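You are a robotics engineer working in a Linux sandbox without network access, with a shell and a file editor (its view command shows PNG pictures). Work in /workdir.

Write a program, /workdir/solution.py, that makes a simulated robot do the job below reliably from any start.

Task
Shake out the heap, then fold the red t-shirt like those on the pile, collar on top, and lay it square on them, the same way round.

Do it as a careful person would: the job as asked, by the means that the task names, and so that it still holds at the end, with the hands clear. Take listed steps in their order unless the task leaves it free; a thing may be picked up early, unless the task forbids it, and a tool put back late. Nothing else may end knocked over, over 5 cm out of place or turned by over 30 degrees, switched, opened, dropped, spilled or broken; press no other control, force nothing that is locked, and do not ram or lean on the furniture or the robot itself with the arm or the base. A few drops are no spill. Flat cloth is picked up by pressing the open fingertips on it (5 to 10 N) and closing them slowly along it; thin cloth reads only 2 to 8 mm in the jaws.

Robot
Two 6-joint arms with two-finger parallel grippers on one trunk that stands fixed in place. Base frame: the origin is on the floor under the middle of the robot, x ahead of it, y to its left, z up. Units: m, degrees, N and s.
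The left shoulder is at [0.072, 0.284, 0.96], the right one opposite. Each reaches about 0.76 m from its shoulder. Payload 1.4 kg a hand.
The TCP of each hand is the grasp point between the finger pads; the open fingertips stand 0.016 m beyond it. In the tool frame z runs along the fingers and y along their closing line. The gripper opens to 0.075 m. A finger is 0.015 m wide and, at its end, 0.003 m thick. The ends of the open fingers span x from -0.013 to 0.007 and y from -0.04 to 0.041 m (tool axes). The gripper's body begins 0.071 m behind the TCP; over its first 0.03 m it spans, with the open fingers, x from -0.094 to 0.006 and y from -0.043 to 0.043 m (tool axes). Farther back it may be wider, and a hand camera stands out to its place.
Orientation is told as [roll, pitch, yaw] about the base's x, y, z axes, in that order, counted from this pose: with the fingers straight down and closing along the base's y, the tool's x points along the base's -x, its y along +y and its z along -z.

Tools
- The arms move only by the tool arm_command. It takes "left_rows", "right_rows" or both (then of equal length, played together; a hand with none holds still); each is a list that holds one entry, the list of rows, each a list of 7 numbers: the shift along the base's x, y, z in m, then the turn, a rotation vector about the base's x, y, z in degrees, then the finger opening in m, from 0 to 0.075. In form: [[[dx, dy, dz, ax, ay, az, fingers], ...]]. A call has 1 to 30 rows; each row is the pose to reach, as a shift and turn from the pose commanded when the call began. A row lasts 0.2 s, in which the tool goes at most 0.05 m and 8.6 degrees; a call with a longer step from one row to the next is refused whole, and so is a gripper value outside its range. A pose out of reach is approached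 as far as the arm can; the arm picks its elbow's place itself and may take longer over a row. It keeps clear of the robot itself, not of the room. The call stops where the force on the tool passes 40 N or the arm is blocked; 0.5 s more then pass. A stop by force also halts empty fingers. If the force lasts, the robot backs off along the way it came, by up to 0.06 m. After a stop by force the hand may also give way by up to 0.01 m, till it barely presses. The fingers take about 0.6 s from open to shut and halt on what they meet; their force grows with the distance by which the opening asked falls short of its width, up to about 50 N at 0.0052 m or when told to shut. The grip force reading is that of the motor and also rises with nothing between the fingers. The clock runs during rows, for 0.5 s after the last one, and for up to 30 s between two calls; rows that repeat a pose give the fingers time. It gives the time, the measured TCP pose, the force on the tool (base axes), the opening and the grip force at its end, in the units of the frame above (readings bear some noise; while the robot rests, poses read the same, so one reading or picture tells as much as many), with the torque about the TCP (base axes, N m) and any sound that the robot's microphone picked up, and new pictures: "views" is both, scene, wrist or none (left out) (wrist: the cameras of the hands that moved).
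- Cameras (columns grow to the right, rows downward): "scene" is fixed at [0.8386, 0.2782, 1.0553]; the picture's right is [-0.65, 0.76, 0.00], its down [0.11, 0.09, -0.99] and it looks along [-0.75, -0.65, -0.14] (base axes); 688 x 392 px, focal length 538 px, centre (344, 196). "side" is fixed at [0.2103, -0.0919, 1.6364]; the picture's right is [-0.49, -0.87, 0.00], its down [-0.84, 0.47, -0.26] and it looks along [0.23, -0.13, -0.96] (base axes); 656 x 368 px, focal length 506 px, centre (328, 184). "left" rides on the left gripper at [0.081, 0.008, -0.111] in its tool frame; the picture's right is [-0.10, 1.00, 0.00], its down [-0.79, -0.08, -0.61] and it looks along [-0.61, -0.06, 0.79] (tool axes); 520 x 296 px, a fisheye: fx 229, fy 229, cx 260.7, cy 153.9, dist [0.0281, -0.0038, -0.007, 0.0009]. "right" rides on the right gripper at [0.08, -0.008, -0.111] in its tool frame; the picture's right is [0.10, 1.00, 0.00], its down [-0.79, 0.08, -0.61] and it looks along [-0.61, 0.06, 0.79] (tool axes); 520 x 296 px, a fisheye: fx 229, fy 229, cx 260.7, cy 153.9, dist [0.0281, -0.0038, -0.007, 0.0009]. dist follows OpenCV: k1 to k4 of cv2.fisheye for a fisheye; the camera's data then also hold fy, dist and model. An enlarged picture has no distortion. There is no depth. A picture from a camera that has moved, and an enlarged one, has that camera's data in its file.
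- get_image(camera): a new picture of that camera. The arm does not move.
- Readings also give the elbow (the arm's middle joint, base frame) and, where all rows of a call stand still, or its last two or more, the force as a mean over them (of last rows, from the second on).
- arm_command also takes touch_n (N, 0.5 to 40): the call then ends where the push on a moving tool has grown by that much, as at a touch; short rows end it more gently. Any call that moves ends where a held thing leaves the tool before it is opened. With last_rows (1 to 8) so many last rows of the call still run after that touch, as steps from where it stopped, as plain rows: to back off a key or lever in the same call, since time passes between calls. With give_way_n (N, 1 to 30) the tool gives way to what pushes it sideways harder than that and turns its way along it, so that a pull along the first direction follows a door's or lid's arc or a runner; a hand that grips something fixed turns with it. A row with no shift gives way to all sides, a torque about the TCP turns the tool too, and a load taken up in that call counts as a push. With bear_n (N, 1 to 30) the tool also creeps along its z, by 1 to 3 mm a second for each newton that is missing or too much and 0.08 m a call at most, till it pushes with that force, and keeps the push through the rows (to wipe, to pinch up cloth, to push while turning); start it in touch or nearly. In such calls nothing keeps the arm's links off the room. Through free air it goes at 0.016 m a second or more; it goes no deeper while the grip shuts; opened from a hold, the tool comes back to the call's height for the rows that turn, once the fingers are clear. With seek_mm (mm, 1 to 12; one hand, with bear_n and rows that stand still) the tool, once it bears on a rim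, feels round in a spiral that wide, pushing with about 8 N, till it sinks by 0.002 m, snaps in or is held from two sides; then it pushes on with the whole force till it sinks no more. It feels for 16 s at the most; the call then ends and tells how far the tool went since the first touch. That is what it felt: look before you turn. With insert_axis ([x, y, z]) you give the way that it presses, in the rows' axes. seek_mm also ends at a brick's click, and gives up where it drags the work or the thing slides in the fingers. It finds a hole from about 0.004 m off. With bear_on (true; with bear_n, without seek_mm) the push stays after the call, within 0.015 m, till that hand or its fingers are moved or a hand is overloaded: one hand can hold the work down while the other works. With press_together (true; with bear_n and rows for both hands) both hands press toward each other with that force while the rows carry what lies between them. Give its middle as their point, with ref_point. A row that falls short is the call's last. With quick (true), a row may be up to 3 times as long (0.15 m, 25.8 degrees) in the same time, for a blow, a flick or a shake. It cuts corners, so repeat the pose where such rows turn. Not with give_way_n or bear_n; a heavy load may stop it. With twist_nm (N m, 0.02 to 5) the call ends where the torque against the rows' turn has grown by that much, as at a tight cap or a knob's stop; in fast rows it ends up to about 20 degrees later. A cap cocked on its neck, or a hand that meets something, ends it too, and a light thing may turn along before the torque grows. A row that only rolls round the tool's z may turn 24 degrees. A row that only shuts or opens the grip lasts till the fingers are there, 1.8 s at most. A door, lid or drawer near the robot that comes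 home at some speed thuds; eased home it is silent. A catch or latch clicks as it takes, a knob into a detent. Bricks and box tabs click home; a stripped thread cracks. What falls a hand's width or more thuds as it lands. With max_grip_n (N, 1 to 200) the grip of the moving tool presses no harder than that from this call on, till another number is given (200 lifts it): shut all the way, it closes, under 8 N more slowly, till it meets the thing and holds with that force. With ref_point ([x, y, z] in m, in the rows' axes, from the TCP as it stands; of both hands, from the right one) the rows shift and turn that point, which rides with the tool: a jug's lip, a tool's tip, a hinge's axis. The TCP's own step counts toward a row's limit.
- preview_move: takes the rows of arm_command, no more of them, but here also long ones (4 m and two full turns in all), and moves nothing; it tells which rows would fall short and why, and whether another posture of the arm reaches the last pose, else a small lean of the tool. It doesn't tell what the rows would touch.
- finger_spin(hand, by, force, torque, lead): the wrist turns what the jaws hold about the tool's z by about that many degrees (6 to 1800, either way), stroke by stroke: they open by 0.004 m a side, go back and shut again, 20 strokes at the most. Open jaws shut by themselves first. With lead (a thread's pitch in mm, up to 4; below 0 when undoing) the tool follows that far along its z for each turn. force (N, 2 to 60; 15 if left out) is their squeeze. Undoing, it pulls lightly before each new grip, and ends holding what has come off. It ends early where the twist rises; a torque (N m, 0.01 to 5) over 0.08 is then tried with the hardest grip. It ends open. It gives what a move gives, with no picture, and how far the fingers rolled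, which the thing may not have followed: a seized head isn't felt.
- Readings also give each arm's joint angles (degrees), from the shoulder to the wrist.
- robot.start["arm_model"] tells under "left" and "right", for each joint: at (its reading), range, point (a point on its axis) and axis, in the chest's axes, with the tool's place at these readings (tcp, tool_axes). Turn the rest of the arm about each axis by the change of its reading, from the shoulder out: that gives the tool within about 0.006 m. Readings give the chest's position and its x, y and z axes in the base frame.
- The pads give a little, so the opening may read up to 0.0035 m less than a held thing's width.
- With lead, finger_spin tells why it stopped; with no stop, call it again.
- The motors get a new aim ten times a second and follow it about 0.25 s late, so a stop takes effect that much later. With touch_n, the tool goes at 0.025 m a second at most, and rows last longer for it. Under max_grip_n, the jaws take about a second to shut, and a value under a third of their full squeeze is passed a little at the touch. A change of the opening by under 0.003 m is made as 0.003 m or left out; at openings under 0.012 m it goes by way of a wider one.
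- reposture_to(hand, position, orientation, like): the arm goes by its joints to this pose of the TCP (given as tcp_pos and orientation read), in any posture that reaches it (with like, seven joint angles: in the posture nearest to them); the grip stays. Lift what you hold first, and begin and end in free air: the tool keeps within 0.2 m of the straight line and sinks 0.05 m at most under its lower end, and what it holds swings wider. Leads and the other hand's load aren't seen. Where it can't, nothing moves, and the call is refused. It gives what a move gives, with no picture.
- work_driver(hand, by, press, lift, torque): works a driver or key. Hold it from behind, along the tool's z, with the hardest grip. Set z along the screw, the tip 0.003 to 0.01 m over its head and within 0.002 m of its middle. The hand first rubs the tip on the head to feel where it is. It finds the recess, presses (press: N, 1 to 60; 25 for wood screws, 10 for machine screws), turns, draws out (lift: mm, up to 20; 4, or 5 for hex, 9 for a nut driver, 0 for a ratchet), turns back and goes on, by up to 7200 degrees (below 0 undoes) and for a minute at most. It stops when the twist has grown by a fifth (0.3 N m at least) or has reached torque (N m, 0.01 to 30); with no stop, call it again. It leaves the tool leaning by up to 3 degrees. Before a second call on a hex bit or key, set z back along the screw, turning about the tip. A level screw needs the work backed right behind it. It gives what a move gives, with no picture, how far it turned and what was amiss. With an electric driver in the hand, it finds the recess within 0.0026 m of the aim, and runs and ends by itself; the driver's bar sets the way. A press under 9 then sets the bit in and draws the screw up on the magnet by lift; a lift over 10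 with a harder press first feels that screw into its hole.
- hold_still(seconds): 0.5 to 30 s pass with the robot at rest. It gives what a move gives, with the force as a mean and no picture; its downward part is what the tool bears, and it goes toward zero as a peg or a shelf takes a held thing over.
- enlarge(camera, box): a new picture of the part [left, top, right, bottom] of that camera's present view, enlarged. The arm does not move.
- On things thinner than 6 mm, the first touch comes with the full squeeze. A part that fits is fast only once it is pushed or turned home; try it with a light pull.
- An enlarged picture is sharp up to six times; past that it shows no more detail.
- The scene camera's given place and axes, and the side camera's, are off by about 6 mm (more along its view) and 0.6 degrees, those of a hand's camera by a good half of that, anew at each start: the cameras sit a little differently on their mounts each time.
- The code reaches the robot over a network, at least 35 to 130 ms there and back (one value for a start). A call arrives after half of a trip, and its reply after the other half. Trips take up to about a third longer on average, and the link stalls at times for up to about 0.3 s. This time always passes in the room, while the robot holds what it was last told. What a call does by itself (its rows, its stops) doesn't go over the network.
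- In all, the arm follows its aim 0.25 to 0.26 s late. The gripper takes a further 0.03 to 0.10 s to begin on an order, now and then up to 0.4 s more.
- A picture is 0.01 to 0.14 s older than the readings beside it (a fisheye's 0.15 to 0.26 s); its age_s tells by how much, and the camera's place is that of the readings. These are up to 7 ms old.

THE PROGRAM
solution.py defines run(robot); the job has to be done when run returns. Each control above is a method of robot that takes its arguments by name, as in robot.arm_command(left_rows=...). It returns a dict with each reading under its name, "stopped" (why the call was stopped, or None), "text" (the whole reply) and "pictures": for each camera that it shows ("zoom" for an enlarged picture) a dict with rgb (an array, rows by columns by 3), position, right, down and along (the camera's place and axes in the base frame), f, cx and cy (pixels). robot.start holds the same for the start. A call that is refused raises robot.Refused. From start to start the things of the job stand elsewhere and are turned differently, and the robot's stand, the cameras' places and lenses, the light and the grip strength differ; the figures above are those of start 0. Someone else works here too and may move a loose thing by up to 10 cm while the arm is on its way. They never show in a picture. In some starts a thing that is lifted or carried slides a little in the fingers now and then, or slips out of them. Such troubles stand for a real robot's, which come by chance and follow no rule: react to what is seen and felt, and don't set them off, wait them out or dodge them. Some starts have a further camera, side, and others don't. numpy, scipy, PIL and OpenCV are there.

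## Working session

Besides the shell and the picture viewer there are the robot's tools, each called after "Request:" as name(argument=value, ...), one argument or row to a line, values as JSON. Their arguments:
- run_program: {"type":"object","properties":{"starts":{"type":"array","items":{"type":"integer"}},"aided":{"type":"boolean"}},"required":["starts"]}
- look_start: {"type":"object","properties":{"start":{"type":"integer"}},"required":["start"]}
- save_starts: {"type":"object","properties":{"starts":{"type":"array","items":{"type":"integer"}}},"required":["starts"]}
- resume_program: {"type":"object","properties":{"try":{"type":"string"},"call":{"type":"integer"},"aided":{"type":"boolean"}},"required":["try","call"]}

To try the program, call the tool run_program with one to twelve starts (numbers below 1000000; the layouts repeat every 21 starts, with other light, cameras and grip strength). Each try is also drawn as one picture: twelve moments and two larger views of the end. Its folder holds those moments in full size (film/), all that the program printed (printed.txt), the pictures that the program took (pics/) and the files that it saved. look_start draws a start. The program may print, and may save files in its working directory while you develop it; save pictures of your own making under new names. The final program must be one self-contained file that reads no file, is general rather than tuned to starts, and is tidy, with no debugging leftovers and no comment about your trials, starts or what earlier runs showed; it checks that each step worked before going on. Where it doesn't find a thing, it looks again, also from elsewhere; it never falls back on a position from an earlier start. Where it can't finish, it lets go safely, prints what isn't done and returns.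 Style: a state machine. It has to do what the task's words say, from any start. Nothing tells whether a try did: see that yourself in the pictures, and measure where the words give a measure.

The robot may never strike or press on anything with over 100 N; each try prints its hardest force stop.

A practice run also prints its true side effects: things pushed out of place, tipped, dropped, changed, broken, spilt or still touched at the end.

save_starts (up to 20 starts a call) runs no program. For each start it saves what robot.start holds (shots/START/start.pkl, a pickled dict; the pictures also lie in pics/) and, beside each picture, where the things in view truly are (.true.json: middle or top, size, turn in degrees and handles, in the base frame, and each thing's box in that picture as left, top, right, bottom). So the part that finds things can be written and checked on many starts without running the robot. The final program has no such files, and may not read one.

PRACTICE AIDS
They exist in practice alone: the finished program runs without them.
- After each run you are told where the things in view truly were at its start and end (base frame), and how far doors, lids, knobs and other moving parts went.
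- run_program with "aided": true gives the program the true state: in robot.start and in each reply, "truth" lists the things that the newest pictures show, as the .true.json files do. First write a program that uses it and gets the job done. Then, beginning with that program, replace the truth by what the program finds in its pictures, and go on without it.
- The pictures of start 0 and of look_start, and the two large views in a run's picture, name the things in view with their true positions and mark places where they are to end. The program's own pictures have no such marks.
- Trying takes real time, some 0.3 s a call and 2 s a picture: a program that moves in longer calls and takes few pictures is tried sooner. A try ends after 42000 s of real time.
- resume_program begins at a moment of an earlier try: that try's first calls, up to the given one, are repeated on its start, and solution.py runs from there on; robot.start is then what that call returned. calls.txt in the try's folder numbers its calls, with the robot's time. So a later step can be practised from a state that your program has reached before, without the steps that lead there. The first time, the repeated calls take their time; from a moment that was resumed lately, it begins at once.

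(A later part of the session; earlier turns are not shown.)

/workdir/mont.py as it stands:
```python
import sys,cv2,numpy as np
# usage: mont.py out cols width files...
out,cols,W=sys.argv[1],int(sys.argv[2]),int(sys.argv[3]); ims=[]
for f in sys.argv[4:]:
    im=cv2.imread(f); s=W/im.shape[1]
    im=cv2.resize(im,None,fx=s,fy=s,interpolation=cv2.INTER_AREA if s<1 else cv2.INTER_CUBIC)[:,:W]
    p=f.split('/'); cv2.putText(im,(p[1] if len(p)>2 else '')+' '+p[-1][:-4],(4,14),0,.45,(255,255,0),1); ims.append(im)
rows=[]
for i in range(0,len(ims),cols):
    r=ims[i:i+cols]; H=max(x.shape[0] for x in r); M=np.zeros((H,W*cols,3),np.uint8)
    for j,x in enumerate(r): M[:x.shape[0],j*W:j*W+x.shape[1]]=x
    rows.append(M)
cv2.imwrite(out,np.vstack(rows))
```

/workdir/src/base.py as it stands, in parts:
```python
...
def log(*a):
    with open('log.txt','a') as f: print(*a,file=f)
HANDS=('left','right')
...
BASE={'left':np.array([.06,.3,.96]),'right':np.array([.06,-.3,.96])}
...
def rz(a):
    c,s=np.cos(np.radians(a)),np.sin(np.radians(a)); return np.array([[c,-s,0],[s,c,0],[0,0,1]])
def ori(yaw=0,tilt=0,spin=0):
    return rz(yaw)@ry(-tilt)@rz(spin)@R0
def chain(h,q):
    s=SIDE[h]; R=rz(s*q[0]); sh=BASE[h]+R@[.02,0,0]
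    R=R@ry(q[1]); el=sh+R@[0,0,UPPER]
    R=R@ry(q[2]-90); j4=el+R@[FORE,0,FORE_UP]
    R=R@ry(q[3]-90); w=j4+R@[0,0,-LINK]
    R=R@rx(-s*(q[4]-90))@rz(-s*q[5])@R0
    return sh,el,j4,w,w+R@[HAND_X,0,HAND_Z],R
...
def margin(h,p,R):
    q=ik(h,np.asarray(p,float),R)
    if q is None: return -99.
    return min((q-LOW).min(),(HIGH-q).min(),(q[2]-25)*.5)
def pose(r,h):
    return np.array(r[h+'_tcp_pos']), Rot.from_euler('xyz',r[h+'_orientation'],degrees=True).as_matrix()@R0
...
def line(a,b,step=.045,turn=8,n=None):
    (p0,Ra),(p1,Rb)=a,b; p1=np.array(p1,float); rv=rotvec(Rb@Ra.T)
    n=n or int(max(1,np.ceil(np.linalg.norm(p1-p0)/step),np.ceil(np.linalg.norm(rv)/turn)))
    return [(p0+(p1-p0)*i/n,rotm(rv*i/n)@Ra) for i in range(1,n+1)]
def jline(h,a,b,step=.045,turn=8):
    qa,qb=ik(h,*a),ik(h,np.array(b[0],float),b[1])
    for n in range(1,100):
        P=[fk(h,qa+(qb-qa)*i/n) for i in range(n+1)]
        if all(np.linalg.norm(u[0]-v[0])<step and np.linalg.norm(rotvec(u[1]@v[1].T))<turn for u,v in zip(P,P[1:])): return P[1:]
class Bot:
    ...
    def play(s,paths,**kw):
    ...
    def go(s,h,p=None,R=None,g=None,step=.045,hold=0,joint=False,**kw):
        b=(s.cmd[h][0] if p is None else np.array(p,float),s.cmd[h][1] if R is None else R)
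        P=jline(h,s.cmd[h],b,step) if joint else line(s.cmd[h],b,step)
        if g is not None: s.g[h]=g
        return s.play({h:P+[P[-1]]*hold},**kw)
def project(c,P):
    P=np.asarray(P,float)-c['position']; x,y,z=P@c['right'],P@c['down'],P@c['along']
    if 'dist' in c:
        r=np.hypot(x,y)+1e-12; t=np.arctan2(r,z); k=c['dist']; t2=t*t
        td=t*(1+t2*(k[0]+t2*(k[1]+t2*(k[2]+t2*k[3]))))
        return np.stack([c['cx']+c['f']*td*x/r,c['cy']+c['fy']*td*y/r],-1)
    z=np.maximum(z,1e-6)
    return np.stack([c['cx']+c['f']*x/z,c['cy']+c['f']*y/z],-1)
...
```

View /workdir/view/a.jpg

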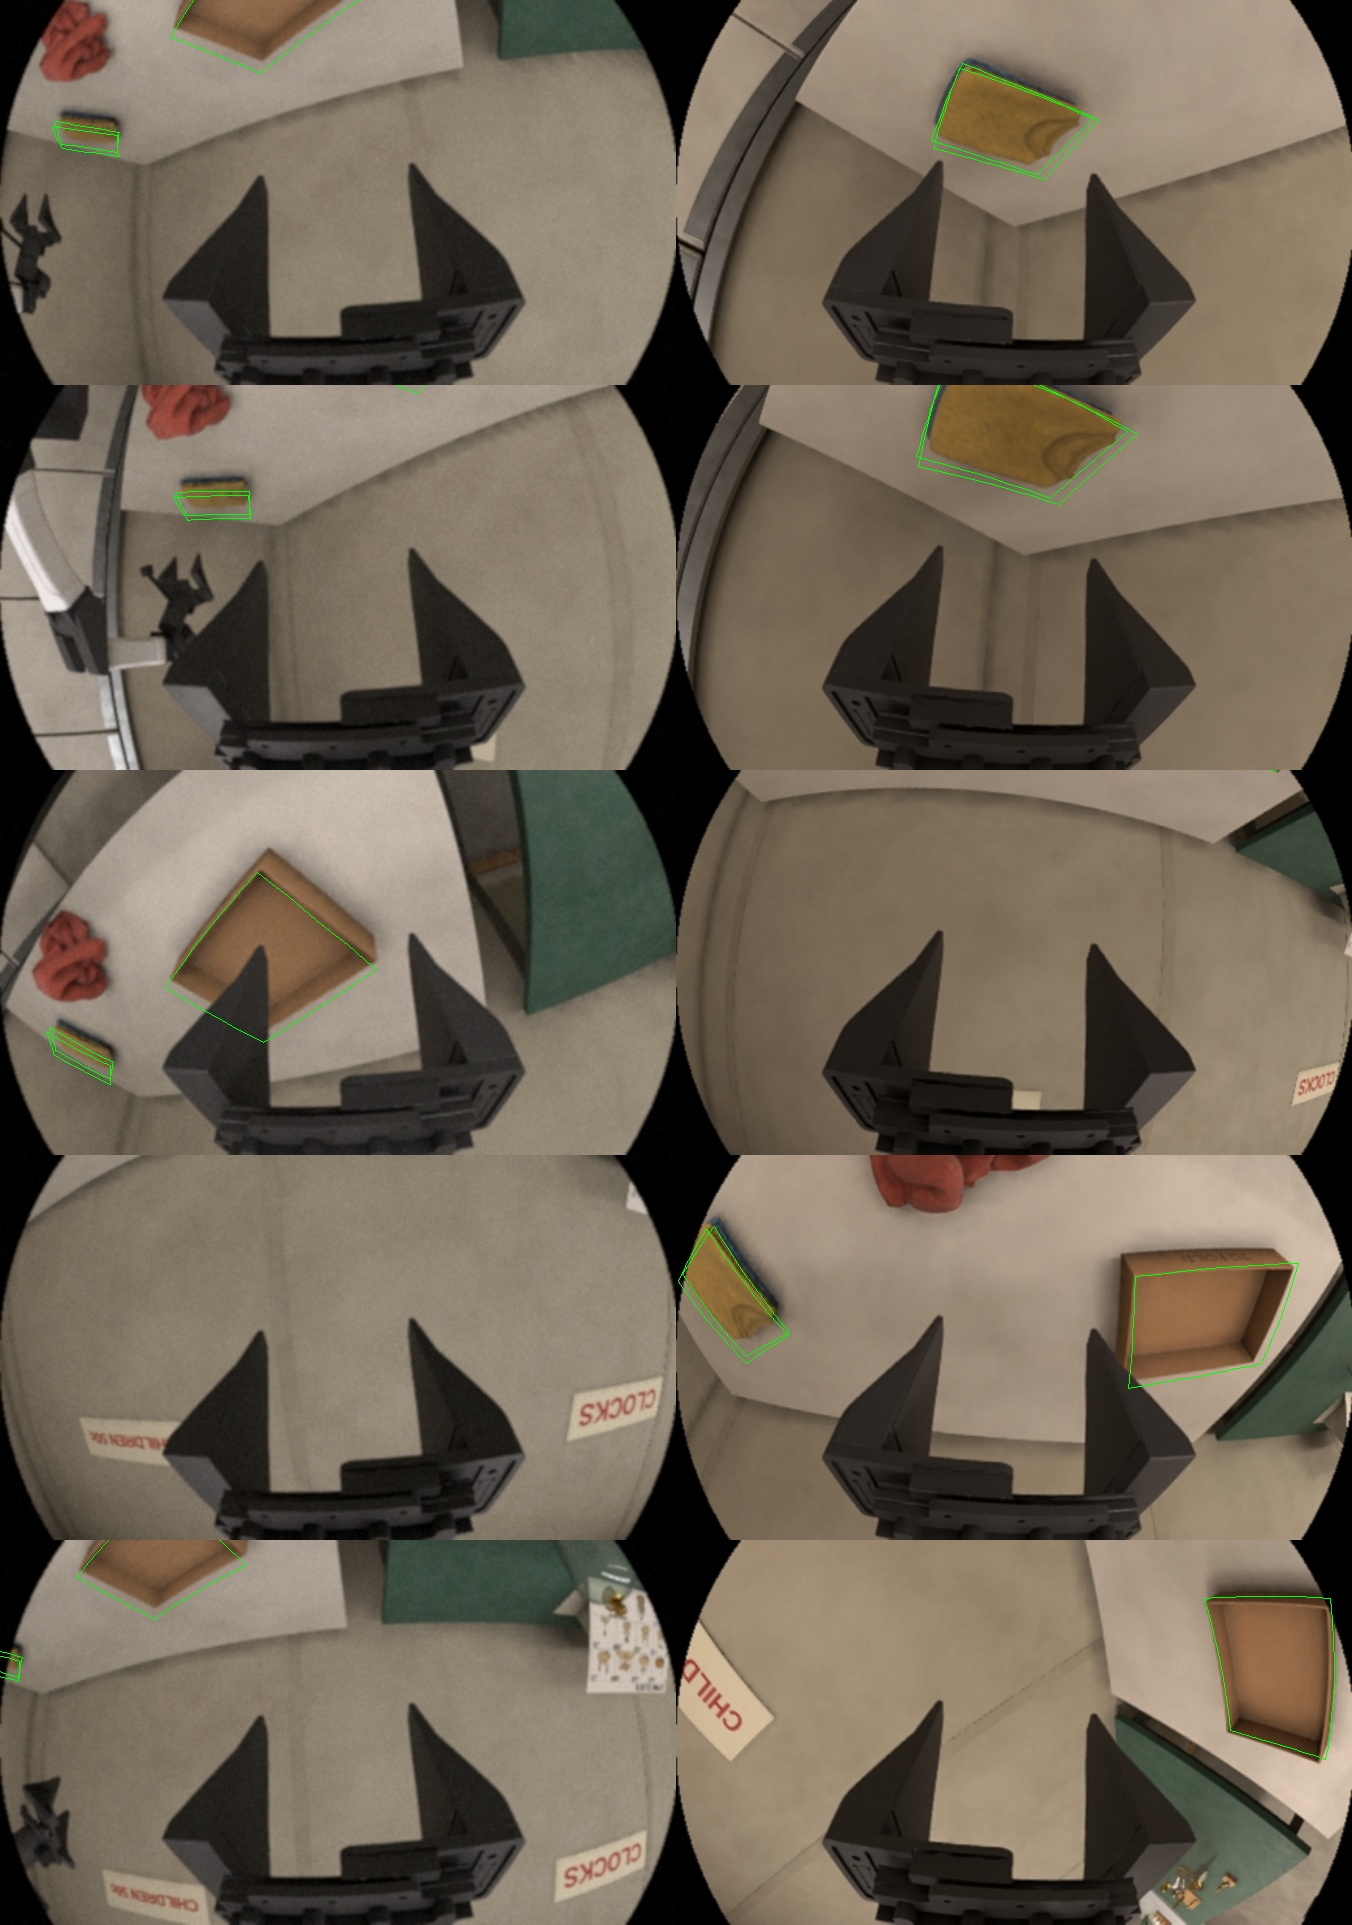

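```bash
cd /workdir; cat >> src/base.py <<'EOF'
def az_of(h,p): return np.degrees(np.arctan2(p[1]-BASE[h][1],p[0]-BASE[h][0]))
def out(h,p,tilt,spin=0,dyaw=0): return np.array(p,float),ori(az_of(h,p)+dyaw,tilt,spin)
def easy(h,p,want=0,spin=0,m=4):
    for t in sorted(range(-20,121,2),key=lambda t:abs(t-want)):
        if margin(h,*out(h,p,t,spin))>m: return out(h,p,t,spin)
    raise ValueError(f'no reach {h} {p}')
def shirt(r):
    t=[t for t in r.get('truth',[]) if t['name'].startswith('red')]
    if t: log('   truth',t[0]['own_corners'],t[0]['neck'],t[0]['lies_open'],t[0]['top_z']); return t[0]
def both(b,l,r,joint=True,step=.045,hold=0,**kw):
    P={h:(jline(h,b.cmd[h],x,step) if joint else line(b.cmd[h],x,step)) for h,x in(('left',l),('right',r)) if x is not None}
    if not joint:
        n=max(map(len,P.values())); P={h:line(b.cmd[h],x,n=n) for h,x in(('left',l),('right',r)) if x is not None}
    n=max(map(len,P.values()))+hold
    return b.play({h:p+[p[-1]]*(n-len(p)) for h,p in P.items()},**kw)
def start_no():
    import os,re; return int(re.search(r'start(\d+)',os.getcwd()).group(1))
EOF
cat > solution.py <<'EOF'
import sys,pickle; sys.path.insert(0,'/workdir/src')
from base import *
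def air(b,h,P,other=None):
    P=np.array(P); g=easy(h,P,60); d=rz(az_of(h,P))@[1,0,0]
    pre=easy(h,P-.12*d,60)
    b.go(h,*pre,g=.075,joint=True,views='wrist'); b.go(h,g[0]+.01*d,g[1],step=.03,views='wrist'); b.go(h,g=0,views='wrist')
def run(robot):
    b=Bot(robot); n=start_no(); idx={0:(0,1),5:(2,3),1:(1,0),8:(3,2),12:(0,1),13:(0,2)}[n]
    c=shirt(robot.start)['centre']
    both(b,out('left',[.25,.2,1.05],50),out('right',[c[0],c[1],.93],5))
    b.go('right',[c[0],c[1],.825]); b.go('right',g=0)
    b.go('right',*easy('right',[c[0],c[1],1.1],40))
    both(b,out('left',[.25,.18,1.05],50,dyaw=-25),out('right',[.36,-.13,1.28],75),hold=4,views='both')
    t=shirt(b.r); robot.enlarge(camera='left',box=[130,0,390,260])
    air(b,'left',np.array(t['own_corners'][idx[0]])+[0,0,.015])
    b.go('right',g=.075)
    both(b,out('left',[.34,.05,1.37],92),out('right',[.25,-.32,1.08],50,dyaw=70),hold=5,views='both')
    t=shirt(b.r); robot.enlarge(camera='right',box=[112,0,408,296])
    air(b,'right',np.array(t['own_corners'][idx[1]])+[0,0,.015])
    shirt(b.r)
    w={(0,1):.30,(1,0):.3,(2,3):.48,(3,2):.48,(0,2):.40}[idx]
    both(b,out('left',[.38,w/2,1.3],85),out('right',[.38,-w/2,1.3],85),hold=5,views='both',joint=False)
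    shirt(b.r); shirt(robot.get_image(camera='side'))
EOF
```

```text
(no output)
```

Request:
run_program(
  starts=[0,5,1,8,12,13],
  aided=true,
)

```text
start 0: the program ran to its end; ended at 33 s after 17 calls; force stops 0; side effects: kids tee is still touched; picture: runs/007_start0/film.png
truly, at the start (base frame, m): red t-shirt middle [0.406, -0.313, 0.774], its own corners (two of the hem, then the upper outer ends) [[0.34, -0.314, 0.742], [0.387, -0.317, 0.742], [0.435, -0.407, 0.741], [0.357, -0.24, 0.741]], the middle of its top edge [0.479, -0.313, 0.747], 19% lying open; cardboard flat middle [0.591, 0.096, 0.767], turned -113.0 degrees
truly, at the end (base frame, m): red t-shirt middle [0.393, 0.084, 1.263], its own corners (two of the hem, then the upper outer ends) [[0.394, 0.01, 1.105], [0.424, 0.189, 1.108], [0.433, 0.148, 1.171], [0.403, -0.115, 1.278]], the middle of its top edge [0.385, 0.11, 1.22], 15% lying open

start 5: the program ran to its end; ended at 32 s after 17 calls; force stops 0; side effects: none; picture: runs/007_start5/film.png
truly, at the start (base frame, m): red t-shirt middle [0.406, -0.313, 0.774], its own corners (two of the hem, then the upper outer ends) [[0.34, -0.314, 0.742], [0.387, -0.317, 0.742], [0.435, -0.407, 0.741], [0.357, -0.241, 0.741]], the middle of its top edge [0.479, -0.313, 0.747], 19% lying open; cardboard flat middle [0.61, 0.062, 0.767], turned -76.0 degrees
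truly, at the end (base frame, m): red t-shirt middle [0.392, -0.147, 0.762], its own corners (two of the hem, then the upper outer ends) [[0.345, -0.194, 0.742], [0.387, -0.187, 0.742], [0.438, -0.249, 0.741], [0.293, -0.122, 0.734]], the middle of its top edge [0.486, -0.112, 0.742], 22% lying open

start 1: the program ran to its end; ended at 35 s after 17 calls; force stops 0; side effects: kids tee is still touched; picture: runs/007_start1/film.png
truly, at the start (base frame, m): red t-shirt middle [0.344, -0.327, 0.774], its own corners (two of the hem, then the upper outer ends) [[0.41, -0.326, 0.742], [0.363, -0.323, 0.742], [0.315, -0.233, 0.741], [0.393, -0.4, 0.741]], the middle of its top edge [0.271, -0.327, 0.747], 19% lying open; cardboard flat middle [0.528, 0.086, 0.767], turned -66.0 degrees
truly, at the end (base frame, m): red t-shirt middle [0.384, 0.14, 1.125], its own corners (two of the hem, then the upper outer ends) [[0.327, 0.144, 1.165], [0.367, 0.157, 1.279], [0.324, 0.168, 1.027], [0.419, 0.198, 0.923]], the middle of its top edge [0.322, 0.085, 0.968], 11% lying open

start 8: the program ran to its end; ended at 31 s after 17 calls; force stops 0; side effects: none; picture: runs/007_start8/film.png
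truly, at the start (base frame, m): red t-shirt middle [0.294, -0.327, 0.774], its own corners (two of the hem, then the upper outer ends) [[0.36, -0.326, 0.742], [0.313, -0.323, 0.742], [0.265, -0.233, 0.741], [0.343, -0.4, 0.741]], the middle of its top edge [0.221, -0.327, 0.747], 19% lying open; cardboard flat middle [0.456, 0.084, 0.767], turned -67.0 degrees; folded yellow t-shirt middle [0.401, -0.653, 0.771], turned -110.0 degrees; folded blue t-shirt middle [0.396, -0.657, 0.75], turned -112.0 degrees
truly, at the end (base frame, m): red t-shirt middle [0.392, -0.113, 0.768], its own corners (two of the hem, then the upper outer ends) [[0.489, -0.048, 0.755], [0.437, -0.094, 0.742], [0.297, -0.158, 0.741], [0.538, -0.078, 0.746]], the middle of its top edge [0.373, -0.131, 0.742], 21% lying open

start 12: the program ran to its end; ended at 37 s after 17 calls; force stops 0; side effects: kids tee is still touched; picture: runs/007_start12/film.png
truly, at the start (base frame, m): red t-shirt middle [0.294, -0.277, 0.774], its own corners (two of the hem, then the upper outer ends) [[0.36, -0.276, 0.742], [0.313, -0.273, 0.742], [0.265, -0.183, 0.741], [0.343, -0.35, 0.741]], the middle of its top edge [0.221, -0.277, 0.747], 19% lying open; cardboard flat middle [0.477, 0.136, 0.767], turned -109.0 degrees; folded yellow t-shirt middle [0.437, -0.66, 0.771], turned -68.0 degrees; folded blue t-shirt middle [0.439, -0.668, 0.75], turned -70.0 degrees
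truly, at the end (base frame, m): red t-shirt middle [0.377, -0.07, 1.151], its own corners (two of the hem, then the upper outer ends) [[0.399, -0.03, 1.183], [0.378, 0.029, 1.289], [0.412, -0.072, 1.014], [0.417, -0.103, 0.989]], the middle of its top edge [0.364, -0.09, 0.985], 13% lying open

start 13: the program ran to its end; ended at 37 s after 17 calls; force stops 0; side effects: kids tee is still touched; picture: runs/007_start13/film.png
truly, at the start (base frame, m): red t-shirt middle [0.356, -0.263, 0.774], its own corners (two of the hem, then the upper outer ends) [[0.29, -0.264, 0.742], [0.337, -0.267, 0.742], [0.385, -0.357, 0.741], [0.307, -0.19, 0.741]], the middle of its top edge [0.429, -0.263, 0.747], 19% lying open; cardboard flat middle [0.487, 0.104, 0.767], turned -97.0 degrees
truly, at the end (base frame, m): red t-shirt middle [0.371, 0.1, 1.314], its own corners (two of the hem, then the upper outer ends) [[0.366, 0.029, 1.305], [0.386, 0.098, 1.32], [0.416, 0.128, 1.143], [0.338, -0.111, 1.294]], the middle of its top edge [0.382, 0.095, 1.21], 13% lying open
```

```bash
cd /workdir; cut -c1-170 runs/007_start1/log.txt; ls runs/007_start1/pics/*.png | xargs -n1 basename | tr '\n' ' '; for s in 0 12 13; do echo; grep -E "truth| w 0.00" runs/007_start$s/log.txt | cut -c1-150| tail -8; done; ls -l --time-style=full-iso runs/007*/log.txt | cut -c40-
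```

```text
   truth [[0.41, -0.326, 0.742], [0.363, -0.323, 0.742], [0.315, -0.233, 0.741], [0.393, -0.4, 0.741]] [0.271, -0.327, 0.747] 0.19 0.857
t2.2 l cmd [0.25 0.2  1.05] err [-1.  0.  1.] [-0.2  0.2  0.2] F [0.8, 0.8, 3.0] w 0.075 0.0 real 4 
t2.2 r cmd [ 0.344 -0.327  0.93 ] err [1. 2. 5.] [ 0.1 -0.8  0. ] F [0.4, 0.5, 1.0] w 0.075 0.0 real 4 
t3.4 r cmd [ 0.344 -0.327  0.825] err [2. 1. 4.] [ 0.1 -0.8  0. ] F [0.8, 0.3, 2.0] w 0.075 0.1 real 10 
t9.0 r cmd [ 0.344 -0.327  0.825] err [2. 1. 3.] [ 0.  -0.6  0.1] F [0.1, -0.1, 1.2] w 0.0046 17.3 real 165 
t11.0 r cmd [ 0.344 -0.327  1.1  ] err [-1.  0. -7.] [ 0.   1.1 -0. ] F [-2.2, -0.3, -4.6] w 0.0046 15.7 real 45 
t13.8 l cmd [0.25 0.18 1.05] err [ 0.  0. -2.] [ 0.2 -0.1  0.3] F [-1.5, -2.0, -2.9] w 0.075 0.0 real 64 
t13.8 r cmd [ 0.36 -0.13  1.28] err [-0. -2. -9.] [-1.   1.7 -0.5] F [-0.3, -0.3, -2.8] w 0.0046 16.6 real 64 
   truth [[0.41, -0.086, 1.125], [0.343, -0.08, 1.066], [0.344, -0.123, 0.982], [0.437, -0.089, 1.062]] [0.407, -0.107, 1.055] 0.11 1.294
t15.5 l cmd [0.271 0.016 1.081] err [-2.  4. -5.] [ 0.7  0.4 -0.1] F [-1.1, 2.6, -3.1] w 0.075 0.0 real 35 
t17.2 l cmd [ 0.349 -0.088  1.081] err [-2.  3. -1.] [ 0.3  0.1 -0.1] F [-1.3, 2.9, -1.2] w 0.075 0.0 real 37 
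t22.8 l cmd [ 0.349 -0.088  1.081] err [-1.  1.  0.] [ 0.3 -0.   0.1] F [-1.4, 0.8, 0.3] w 0.0025 7.3 real 118 
t24.0 r cmd [ 0.36 -0.13  1.28] err [ 0. -2. -5.] [-0.5  1.  -0.5] F [-0.5, -0.6, -1.8] w 0.0747 0.0 real 21 
!! margin right 11 [ 0.284 -0.313  1.087] [-20.111 -14.545  94.293  90.82   53.372 -79.733]
!! margin right 12 [ 0.273 -0.317  1.082] [-24.249 -14.296  95.65   94.677  50.32  -86.377]
!! margin right 13 [ 0.264 -0.319  1.08 ] [-28.386 -14.047  97.008  98.535  47.267 -93.022]
!! margin right 14 [ 0.256 -0.32   1.079] [-32.524 -13.799  98.366 102.393  44.215 -99.666]
!! margin right 15 [ 0.25 -0.32  1.08] [ -36.661  -13.55    99.723  106.25    41.163 -106.31 ]
!! margin right 16 [ 0.25 -0.32  1.08] [ -36.661  -13.55    99.723  106.25    41.163 -106.31 ]
!! margin right 17 [ 0.25 -0.32  1.08] [ -36.661  -13.55    99.723  106.25    41.163 -106.31 ]
!! margin right 18 [ 0.25 -0.32  1.08] [ -36.661  -13.55    99.723  106.25    41.163 -106.31 ]
!! margin right 19 [ 0.25 -0.32  1.08] [ -36.661  -13.55    99.723  106.25    41.163 -106.31 ]
!! margin right 20 [ 0.25 -0.32  1.08] [ -36.661  -13.55    99.723  106.25    41.163 -106.31 ]
t27.0 l cmd [0.34 0.05 1.37] err [ 2. -4. -8.] [ 0.9  1.1 -0.4] F [-0.3, 0.4, -2.1] w 0.0025 7.3 real 47  right hand out of reach, approached as far as the arm can: row 1
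t27.0 r cmd [ 0.25 -0.32  1.08] err [44. 10. 13.] [-14.6   1.7  -4.3] F [1.3, 1.1, 1.9] w 0.0747 0.1 real 47  right hand out of reach, approached as far as the arm can: r
   truth [[0.288, 0.041, 1.227], [0.334, 0.051, 1.337], [0.286, 0.049, 1.086], [0.399, 0.071, 0.984]] [0.282, -0.032, 1.03] 0.12 1.416
t29.5 r cmd [ 0.221 -0.059  1.242] err [-1.  3. -8.] [-0.4  0.8  0.7] F [1.2, -1.0, -3.2] w 0.0747 0.0 real 31 
t31.2 r cmd [0.294 0.049 1.242] err [-3. -2. -4.] [0.1 0.4 0.6] F [-1.7, -5.1, -7.6] w 0.0747 0.0 real 27 
t32.5 r cmd [0.294 0.049 1.242] err [-2. -1. -3.] [0.4 0.4 0.3] F [-0.9, -2.0, 1.0] w 0.0 43.1 real 21 
   truth [[0.296, 0.059, 1.225], [0.334, 0.051, 1.338], [0.323, 0.071, 1.086], [0.402, 0.057, 0.983]] [0.266, 0.004, 1.03] 0.11 1.417
t35.1 l cmd [0.38 0.15 1.3 ] err [-2.  2.  2.] [0.4 0.  0.3] F [0.5, -1.2, 2.5] w 0.0025 6.5 real 53 
t35.1 r cmd [ 0.38 -0.15  1.3 ] err [ 0.  1. -4.] [0.1 0.3 0.4] F [-0.3, 0.5, 0.6] w 0.0 43.6 real 53 
   truth [[0.328, 0.144, 1.165], [0.367, 0.157, 1.279], [0.326, 0.172, 1.028], [0.403, 0.206, 0.924]] [0.325, 0.091, 0.967] 0.1 1.359
   truth [[0.327, 0.145, 1.165], [0.367, 0.157, 1.279], [0.324, 0.17, 1.027], [0.413, 0.2, 0.923]] [0.323, 0.087, 0.968] 0.11 1.359
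000_left.png 000_right.png 000_scene.png 000_side.png 006_left.png 006_right.png 006_scene.png 007_zoom.png 008_left.png 009_left.png 010_left.png 013_left.png 013_right.png 013_scene.png 014_zoom.png 015_right.png 016_right.png 017_right.png 019_left.png 019_right.png 019_scene.png 020_side.png 
t13.8 r cmd [ 0.36 -0.13  1.28] err [  2.  -1. -12.] [-0.9  2.3 -0.3] F [0.7, 0.0, -2.8] w 0.0053 10.1 real 62 
   truth [[0.387, -0.141, 1.09], [0.42, -0.133, 1.133], [0.476, -0.125, 1.047], [0.312, -0.136, 0.989]] [0.394, -0.068, 1.04] 0.13 1.304
   truth [[0.38, 0.02, 1.32], [0.423, 0.054, 1.235], [0.411, 0.046, 1.275], [0.368, 0.019, 1.226]] [0.394, 0.041, 1.314] 0.14 1.453
t29.8 r cmd [0.43  0.061 1.25 ] err [-21.  -8.  10.] [0.1 0.3 2.8] F [-3.7, -4.9, 4.0] w 0.0023 50.0 real 57 
   truth [[0.418, 0.076, 1.323], [0.434, 0.132, 1.225], [0.444, 0.102, 1.288], [0.423, 0.084, 1.231]] [0.427, 0.085, 1.329] 0.12 1.463
t32.4 r cmd [ 0.38 -0.15  1.3 ] err [-10.  35.  -5.] [0.4 0.5 9.4] F [0.5, 11.1, 0.9] w 0.0023 50.3 real 70 
   truth [[0.397, 0.01, 1.106], [0.42, 0.185, 1.108], [0.433, 0.148, 1.171], [0.403, -0.115, 1.278]] [0.385, 0.11, 1.22] 0.15 1.368
   truth [[0.396, 0.01, 1.105], [0.423, 0.188, 1.108], [0.433, 0.148, 1.171], [0.403, -0.115, 1.278]] [0.385, 0.11, 1.22] 0.15 1.368

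t26.9 l cmd [0.34 0.05 1.37] err [ 0. -5. -5.] [ 0.8  1.2 -0.4] F [0.5, -0.5, 1.6] w 0.0023 11.6 real 48  right hand out of reach, approached as far a
   truth [[0.34, 0.081, 1.314], [0.34, 0.062, 1.385], [0.382, 0.019, 1.104], [0.398, 0.003, 1.079]] [0.282, 0.031, 1.069] 0.11 1.448
t33.7 r cmd [0.346 0.07  1.4  ] err [-11. -19.   9.] [ 0.3 -0.1 -0.6] F [-3.9, -4.5, 2.6] w 0.0055 41.3 real 52 
   truth [[0.351, 0.126, 1.323], [0.357, 0.105, 1.394], [0.406, 0.077, 1.114], [0.419, 0.06, 1.089]] [0.339, 0.055, 1.082] 0.11 1.454
t36.5 l cmd [0.38 0.15 1.3 ] err [-10. -45. -22.] [ -0.2   3.6 -12. ] F [2.0, -16.3, 0.1] w 0.0021 11.0 real 66 
t36.5 r cmd [ 0.38 -0.15  1.3 ] err [-25.  56.  11.] [ 4.3 -0.8 16.9] F [-2.6, 16.7, 2.8] w 0.0053 39.9 real 66 
   truth [[0.399, -0.03, 1.183], [0.378, 0.029, 1.289], [0.417, -0.07, 1.014], [0.425, -0.103, 0.991]] [0.372, -0.093, 0.985] 0.13 1.326
   truth [[0.399, -0.03, 1.183], [0.378, 0.029, 1.289], [0.413, -0.071, 1.014], [0.419, -0.103, 0.99]] [0.366, -0.091, 0.985] 0.13 1.326

t13.6 r cmd [ 0.36 -0.13  1.28] err [  1.  -1. -12.] [-1.2  2.  -0.1] F [1.5, -1.1, -1.2] w 0.0056 8.2 real 64 
   truth [[0.376, -0.14, 1.096], [0.401, -0.124, 1.14], [0.449, -0.16, 1.06], [0.312, -0.12, 0.993]] [0.408, -0.071, 1.055] 0.13 1.313
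   truth [[0.336, 0.022, 1.36], [0.346, 0.053, 1.415], [0.398, 0.069, 1.267], [0.339, -0.003, 1.262]] [0.356, 0.077, 1.319] 0.11 1.513
t34.0 r cmd [0.405 0.076 1.282] err [-23.  -5.  14.] [ 0.9 -0.2  3.7] F [-4.7, -3.6, 3.3] w 0.0028 24.3 real 153 
   truth [[0.373, 0.062, 1.371], [0.369, 0.093, 1.423], [0.424, 0.12, 1.279], [0.372, 0.062, 1.27]] [0.379, 0.12, 1.329] 0.11 1.52
t37.0 r cmd [ 0.38 -0.2   1.3 ] err [-26.  90.   3.] [ 3.8 -0.3 26.4] F [-0.9, 31.1, 4.7] w 0.0028 50.9 real 75 
   truth [[0.366, 0.029, 1.305], [0.386, 0.098, 1.32], [0.416, 0.127, 1.143], [0.338, -0.111, 1.294]] [0.382, 0.095, 1.21] 0.13 1.409
   truth [[0.366, 0.029, 1.305], [0.386, 0.098, 1.32], [0.416, 0.128, 1.143], [0.338, -0.111, 1.294]] [0.382, 0.095, 1.21] 0.13 1.409
8 14:08:08.086109055 +0000 runs/007_start0/log.txt
8 14:06:49.290112594 +0000 runs/007_start1/log.txt
8 14:08:41.486107556 +0000 runs/007_start12/log.txt
8 14:09:57.062104161 +0000 runs/007_start13/log.txt
8 14:03:20.678121963 +0000 runs/007_start5/log.txt
8 14:02:54.254123149 +0000 runs/007_start8/log.txt
```

```bash
cd /workdir; R=runs/007_start1/pics; python3 mont.py view/a.jpg 3 560 $R/007_zoom.png $R/014_zoom.png runs/007_start0/pics/007_zoom.png $R/006_scene.png $R/013_scene.png $R/019_scene.png $R/008_left.png $R/010_left.png $R/015_right.png runs/007_start0/pics/013_scene.png runs/007_start0/pics/019_scene.png runs/007_start0/pics/020_side.png
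```

```text
(no output)
```

View /workdir/view/a.jpg

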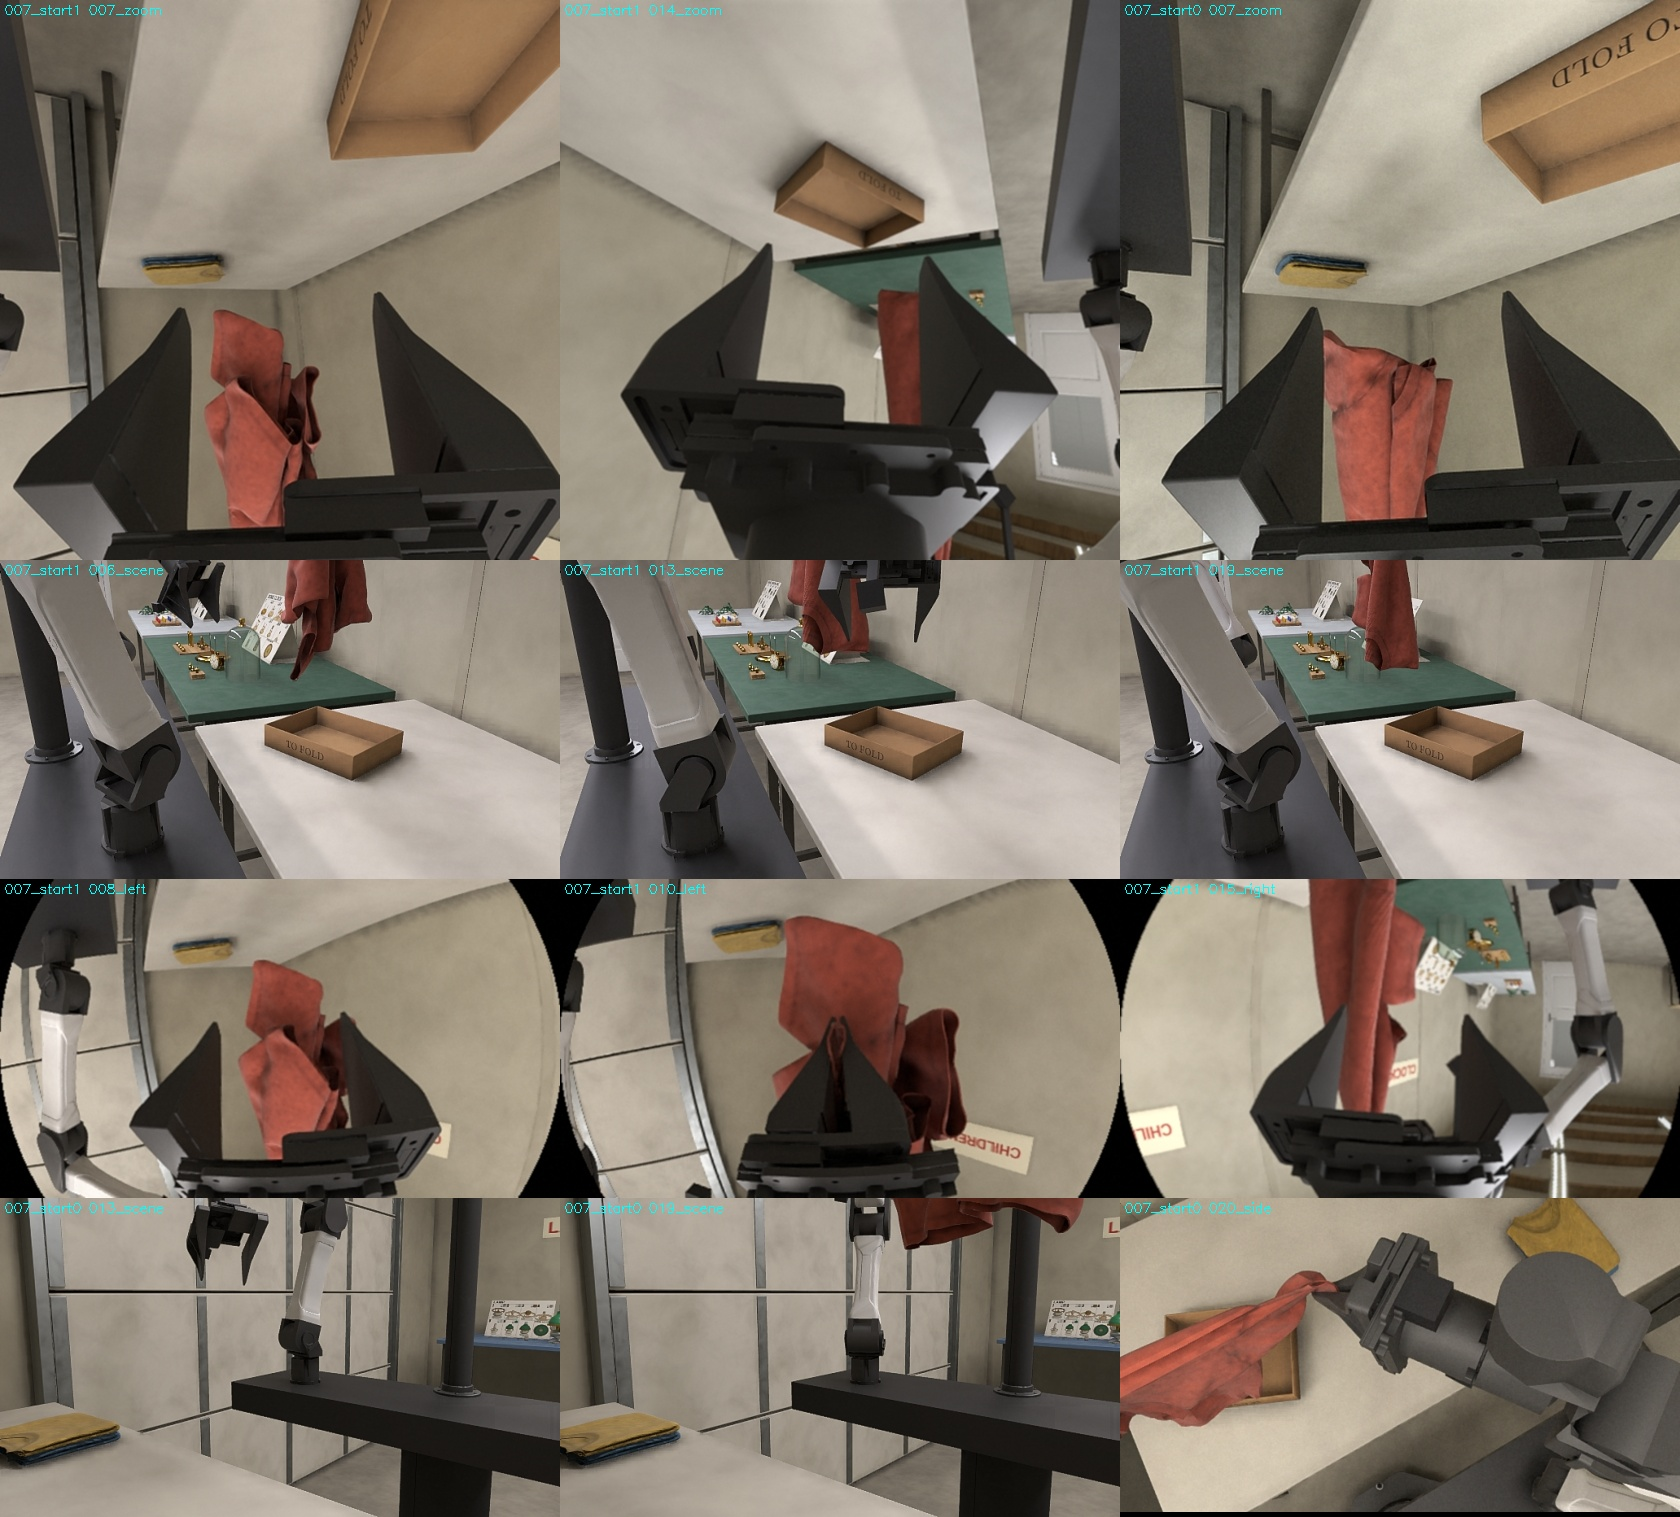

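```bash
cd /workdir
python3 - <<'EOF'
import sys,pickle; sys.path.insert(0,'/workdir/src')
from base import *
ims=[]
X,Y=np.meshgrid(np.arange(1.2,-.1,-.004),np.arange(.7,-1.3,-.004),indexing='ij')
P=np.stack([X,Y,0*X+.74],-1)
for s,cams in [(2,'side'),(10,'side'),(7,'side'),(8,'side'),(0,'left'),(2,'right'),(9,'scene'),(14,'right')]:
    d=pickle.load(open(f'shots/{s}/start.pkl','rb')); c=d['pictures'][cams]
    uv=project(c,P).astype(np.float32); im=cv2.remap(c['rgb'],uv[...,0],uv[...,1],cv2.INTER_LINEAR)[...,::-1].copy()
    for x in np.arange(0,1.21,.2):
        cv2.line(im,(0,int((1.2-x)/.004)),(500,int((1.2-x)/.004)),(0,200,0),1); cv2.putText(im,'%.1f'%x,(0,int((1.2-x)/.004)),0,.4,(0,255,255))
    for y in np.arange(-1.2,.7,.2):
        cv2.line(im,(int((.7-y)/.004),0),(int((.7-y)/.004),400),(0,200,0),1); cv2.putText(im,'%.1f'%y,(int((.7-y)/.004),320),0,.4,(0,255,255))
    cv2.putText(im,f'{s} {cams}',(30,20),0,.6,(0,255,255),2); ims.append(im)
cv2.imwrite('view/a.jpg',np.vstack([np.hstack(ims[i:i+2]) for i in range(0,8,2)]))
EOF
```

```text
(no output)
```

View /workdir/view/a.jpg

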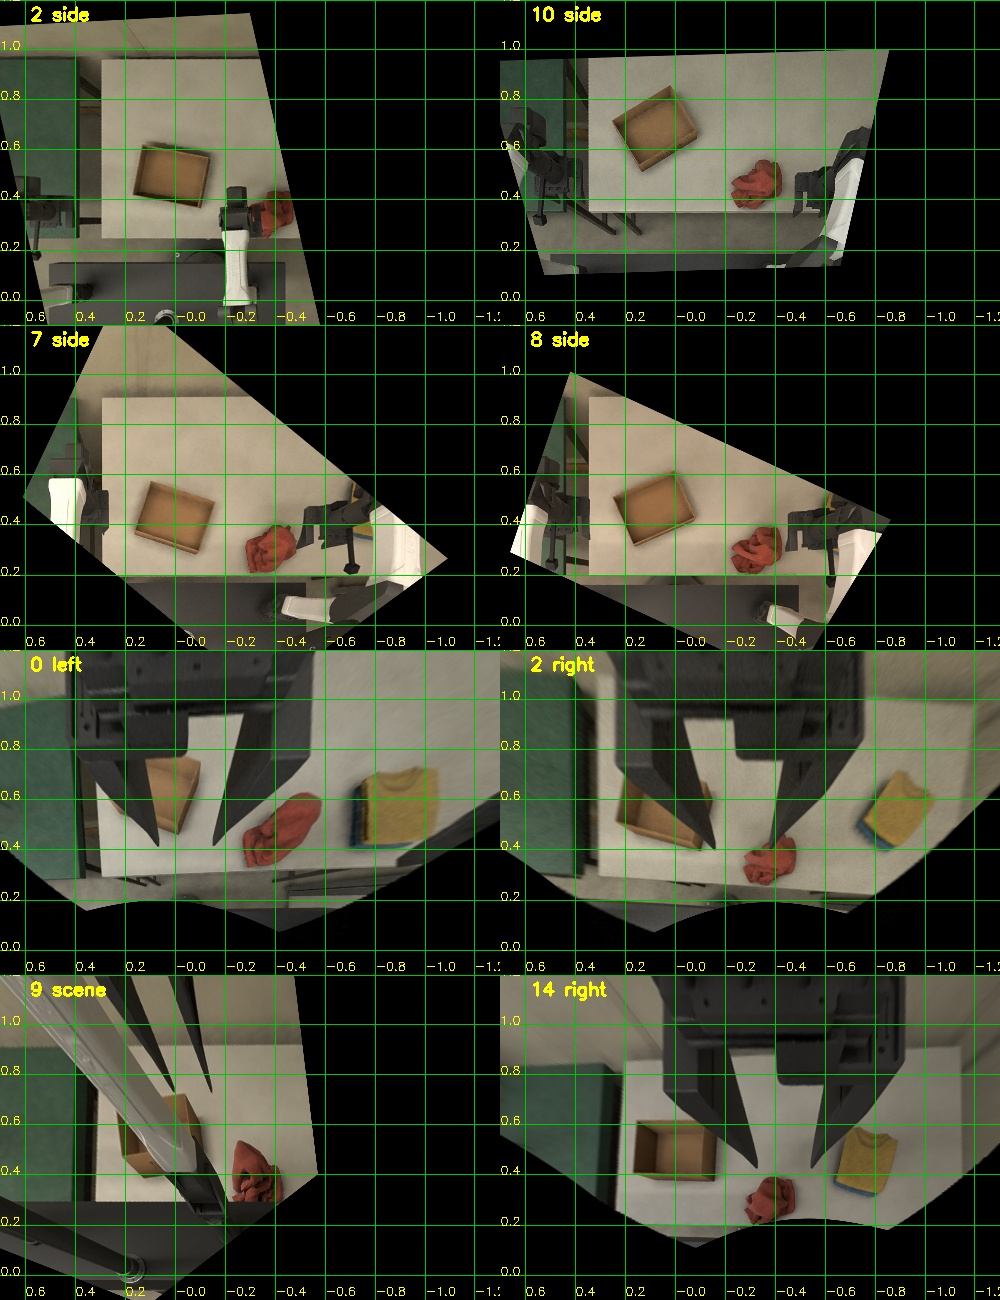

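```bash
cd /workdir
cat > vsearch.py <<'EOF'
import sys,pickle; sys.path.insert(0,'/workdir/src')
from base import *
from scipy.optimize import differential_evolution
masks={}; cams={}
for h in HANDS:
    ims=[];T=[]
    for s in range(12):
        L=pickle.load(open(f'runs/006_start{s}/log.pkl','rb'))
        ims+=[r['pictures'][h]['rgb'].max(2) for r in L[:6]]
    m=np.percentile(np.array(ims),70,axis=0)>90
    m=cv2.morphologyEx(m.astype(np.uint8),cv2.MORPH_OPEN,np.ones((15,15),np.uint8)); m[240:,130:400]=0
    masks[h]=m; c=L[0]['pictures'][h]; p,R=pose(L[0],h)
    cams[h]=dict(c,position=R.T@(c['position']-p),right=R.T@c['right'],down=R.T@c['down'],along=R.T@c['along']); del cams[h]['rgb']
pickle.dump((masks,cams),open('hand_masks.pkl','wb'))
cv2.imwrite('view/m.png',np.hstack(list(masks.values()))*255)
def cam(h,p,R):
    c=cams[h]; return dict(c,position=p+R@c['position'],right=R@c['right'],down=R@c['down'],along=R@c['along'])
if __name__=='__main__':
  for h,cx,cy,ax,ay in [('right',.5,-.08,.27,.3),('left',.5,-.08,.27,.3),('right',.37,-.32,.2,.2),('right',.52,-.74,.25,.22),('left',.55,.06,.28,.24)]:
    D=cv2.distanceTransform(np.pad(masks[h],1),cv2.DIST_L2,3)[1:-1,1:-1]
    X,Y=np.meshgrid(np.linspace(-ax,ax,13)+cx,np.linspace(-ay,ay,13)+cy); P=np.stack([X,Y,0*X+.74],-1).reshape(-1,3)
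    def f(q,show=False):
        ch=chain(h,q); p,R=ch[4:]; c=cam(h,p,R); uv=project(c,P).round().astype(int)
        ok=(uv[:,0]>=0)&(uv[:,0]<520)&(uv[:,1]>=0)&(uv[:,1]<296)
        v=np.zeros(len(P)); v[ok]=np.minimum(D[uv[ok,1],uv[ok,0]]/8,1)
        d=P-c['position']; n=np.linalg.norm(d,axis=1); cs=-d[:,2]/n
        sc=(v*cs**1.0).mean()-10*max(0,.9-p[2])-10*max(0,.2-p[0])-10*max(0,.2-c['position'][0])
        if show: print(h,(cx,cy),'q',q.round(),'tcp',p,'cam',c['position'],'vis %.2f cos %.2f'%(v.mean(),cs.mean()))
        return -sc
    for seed in range(2):
        r=differential_evolution(f,list(zip([-90,-50,35,-84,6,-114],[90,80,160,84,174,114])),seed=seed,maxiter=60,popsize=15,tol=1e-3,polish=False); f(r.x,True)
EOF
python3 vsearch.py
```

```text
right (0.5, -0.08) q [  61.    5.   45.   82.  106. -113.] tcp [ 0.313 -0.014  1.287] cam [ 0.314 -0.092  1.4  ] vis 0.95 cos 0.91
right (0.5, -0.08) q [  63.    6.   47.   84.  109. -113.] tcp [ 0.307 -0.014  1.276] cam [ 0.307 -0.083  1.394] vis 0.96 cos 0.91
left (0.5, -0.08) q [  72.    8.   38.   82.  106. -114.] tcp [ 0.259 -0.034  1.313] cam [0.269 0.05  1.421] vis 0.97 cos 0.89
left (0.5, -0.08) q [  74.    6.   37.   84.  108. -112.] tcp [ 0.247 -0.02   1.321] cam [0.257 0.065 1.429] vis 0.98 cos 0.89
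right (0.37, -0.32) q [  21.   -7.   56.   83.  104. -100.] tcp [ 0.376 -0.268  1.287] cam [ 0.317 -0.342  1.386] vis 1.00 cos 0.96
right (0.37, -0.32) q [-25.  -5.  53.  84.  75. 105.] tcp [ 0.377 -0.357  1.294] cam [ 0.32  -0.277  1.389] vis 0.99 cos 0.96
right (0.52, -0.74) q [ -22.   14.   41.   72.   99. -113.] tcp [ 0.447 -0.528  1.284] cam [ 0.358 -0.549  1.386] vis 0.99 cos 0.90
right (0.52, -0.74) q [-64.   9.  35.  70.  77. 113.] tcp [ 0.307 -0.626  1.362] cam [ 0.306 -0.511  1.436] vis 0.98 cos 0.89
left (0.55, 0.06) q [-17.   2.  44.  81.  60. 114.] tcp [0.413 0.286 1.33 ] cam [0.328 0.249 1.431] vis 0.98 cos 0.89
left (0.55, 0.06) q [  45.   -0.   35.   79.   94. -111.] tcp [0.333 0.101 1.375] cam [0.314 0.21  1.456] vis 0.98 cos 0.90
```

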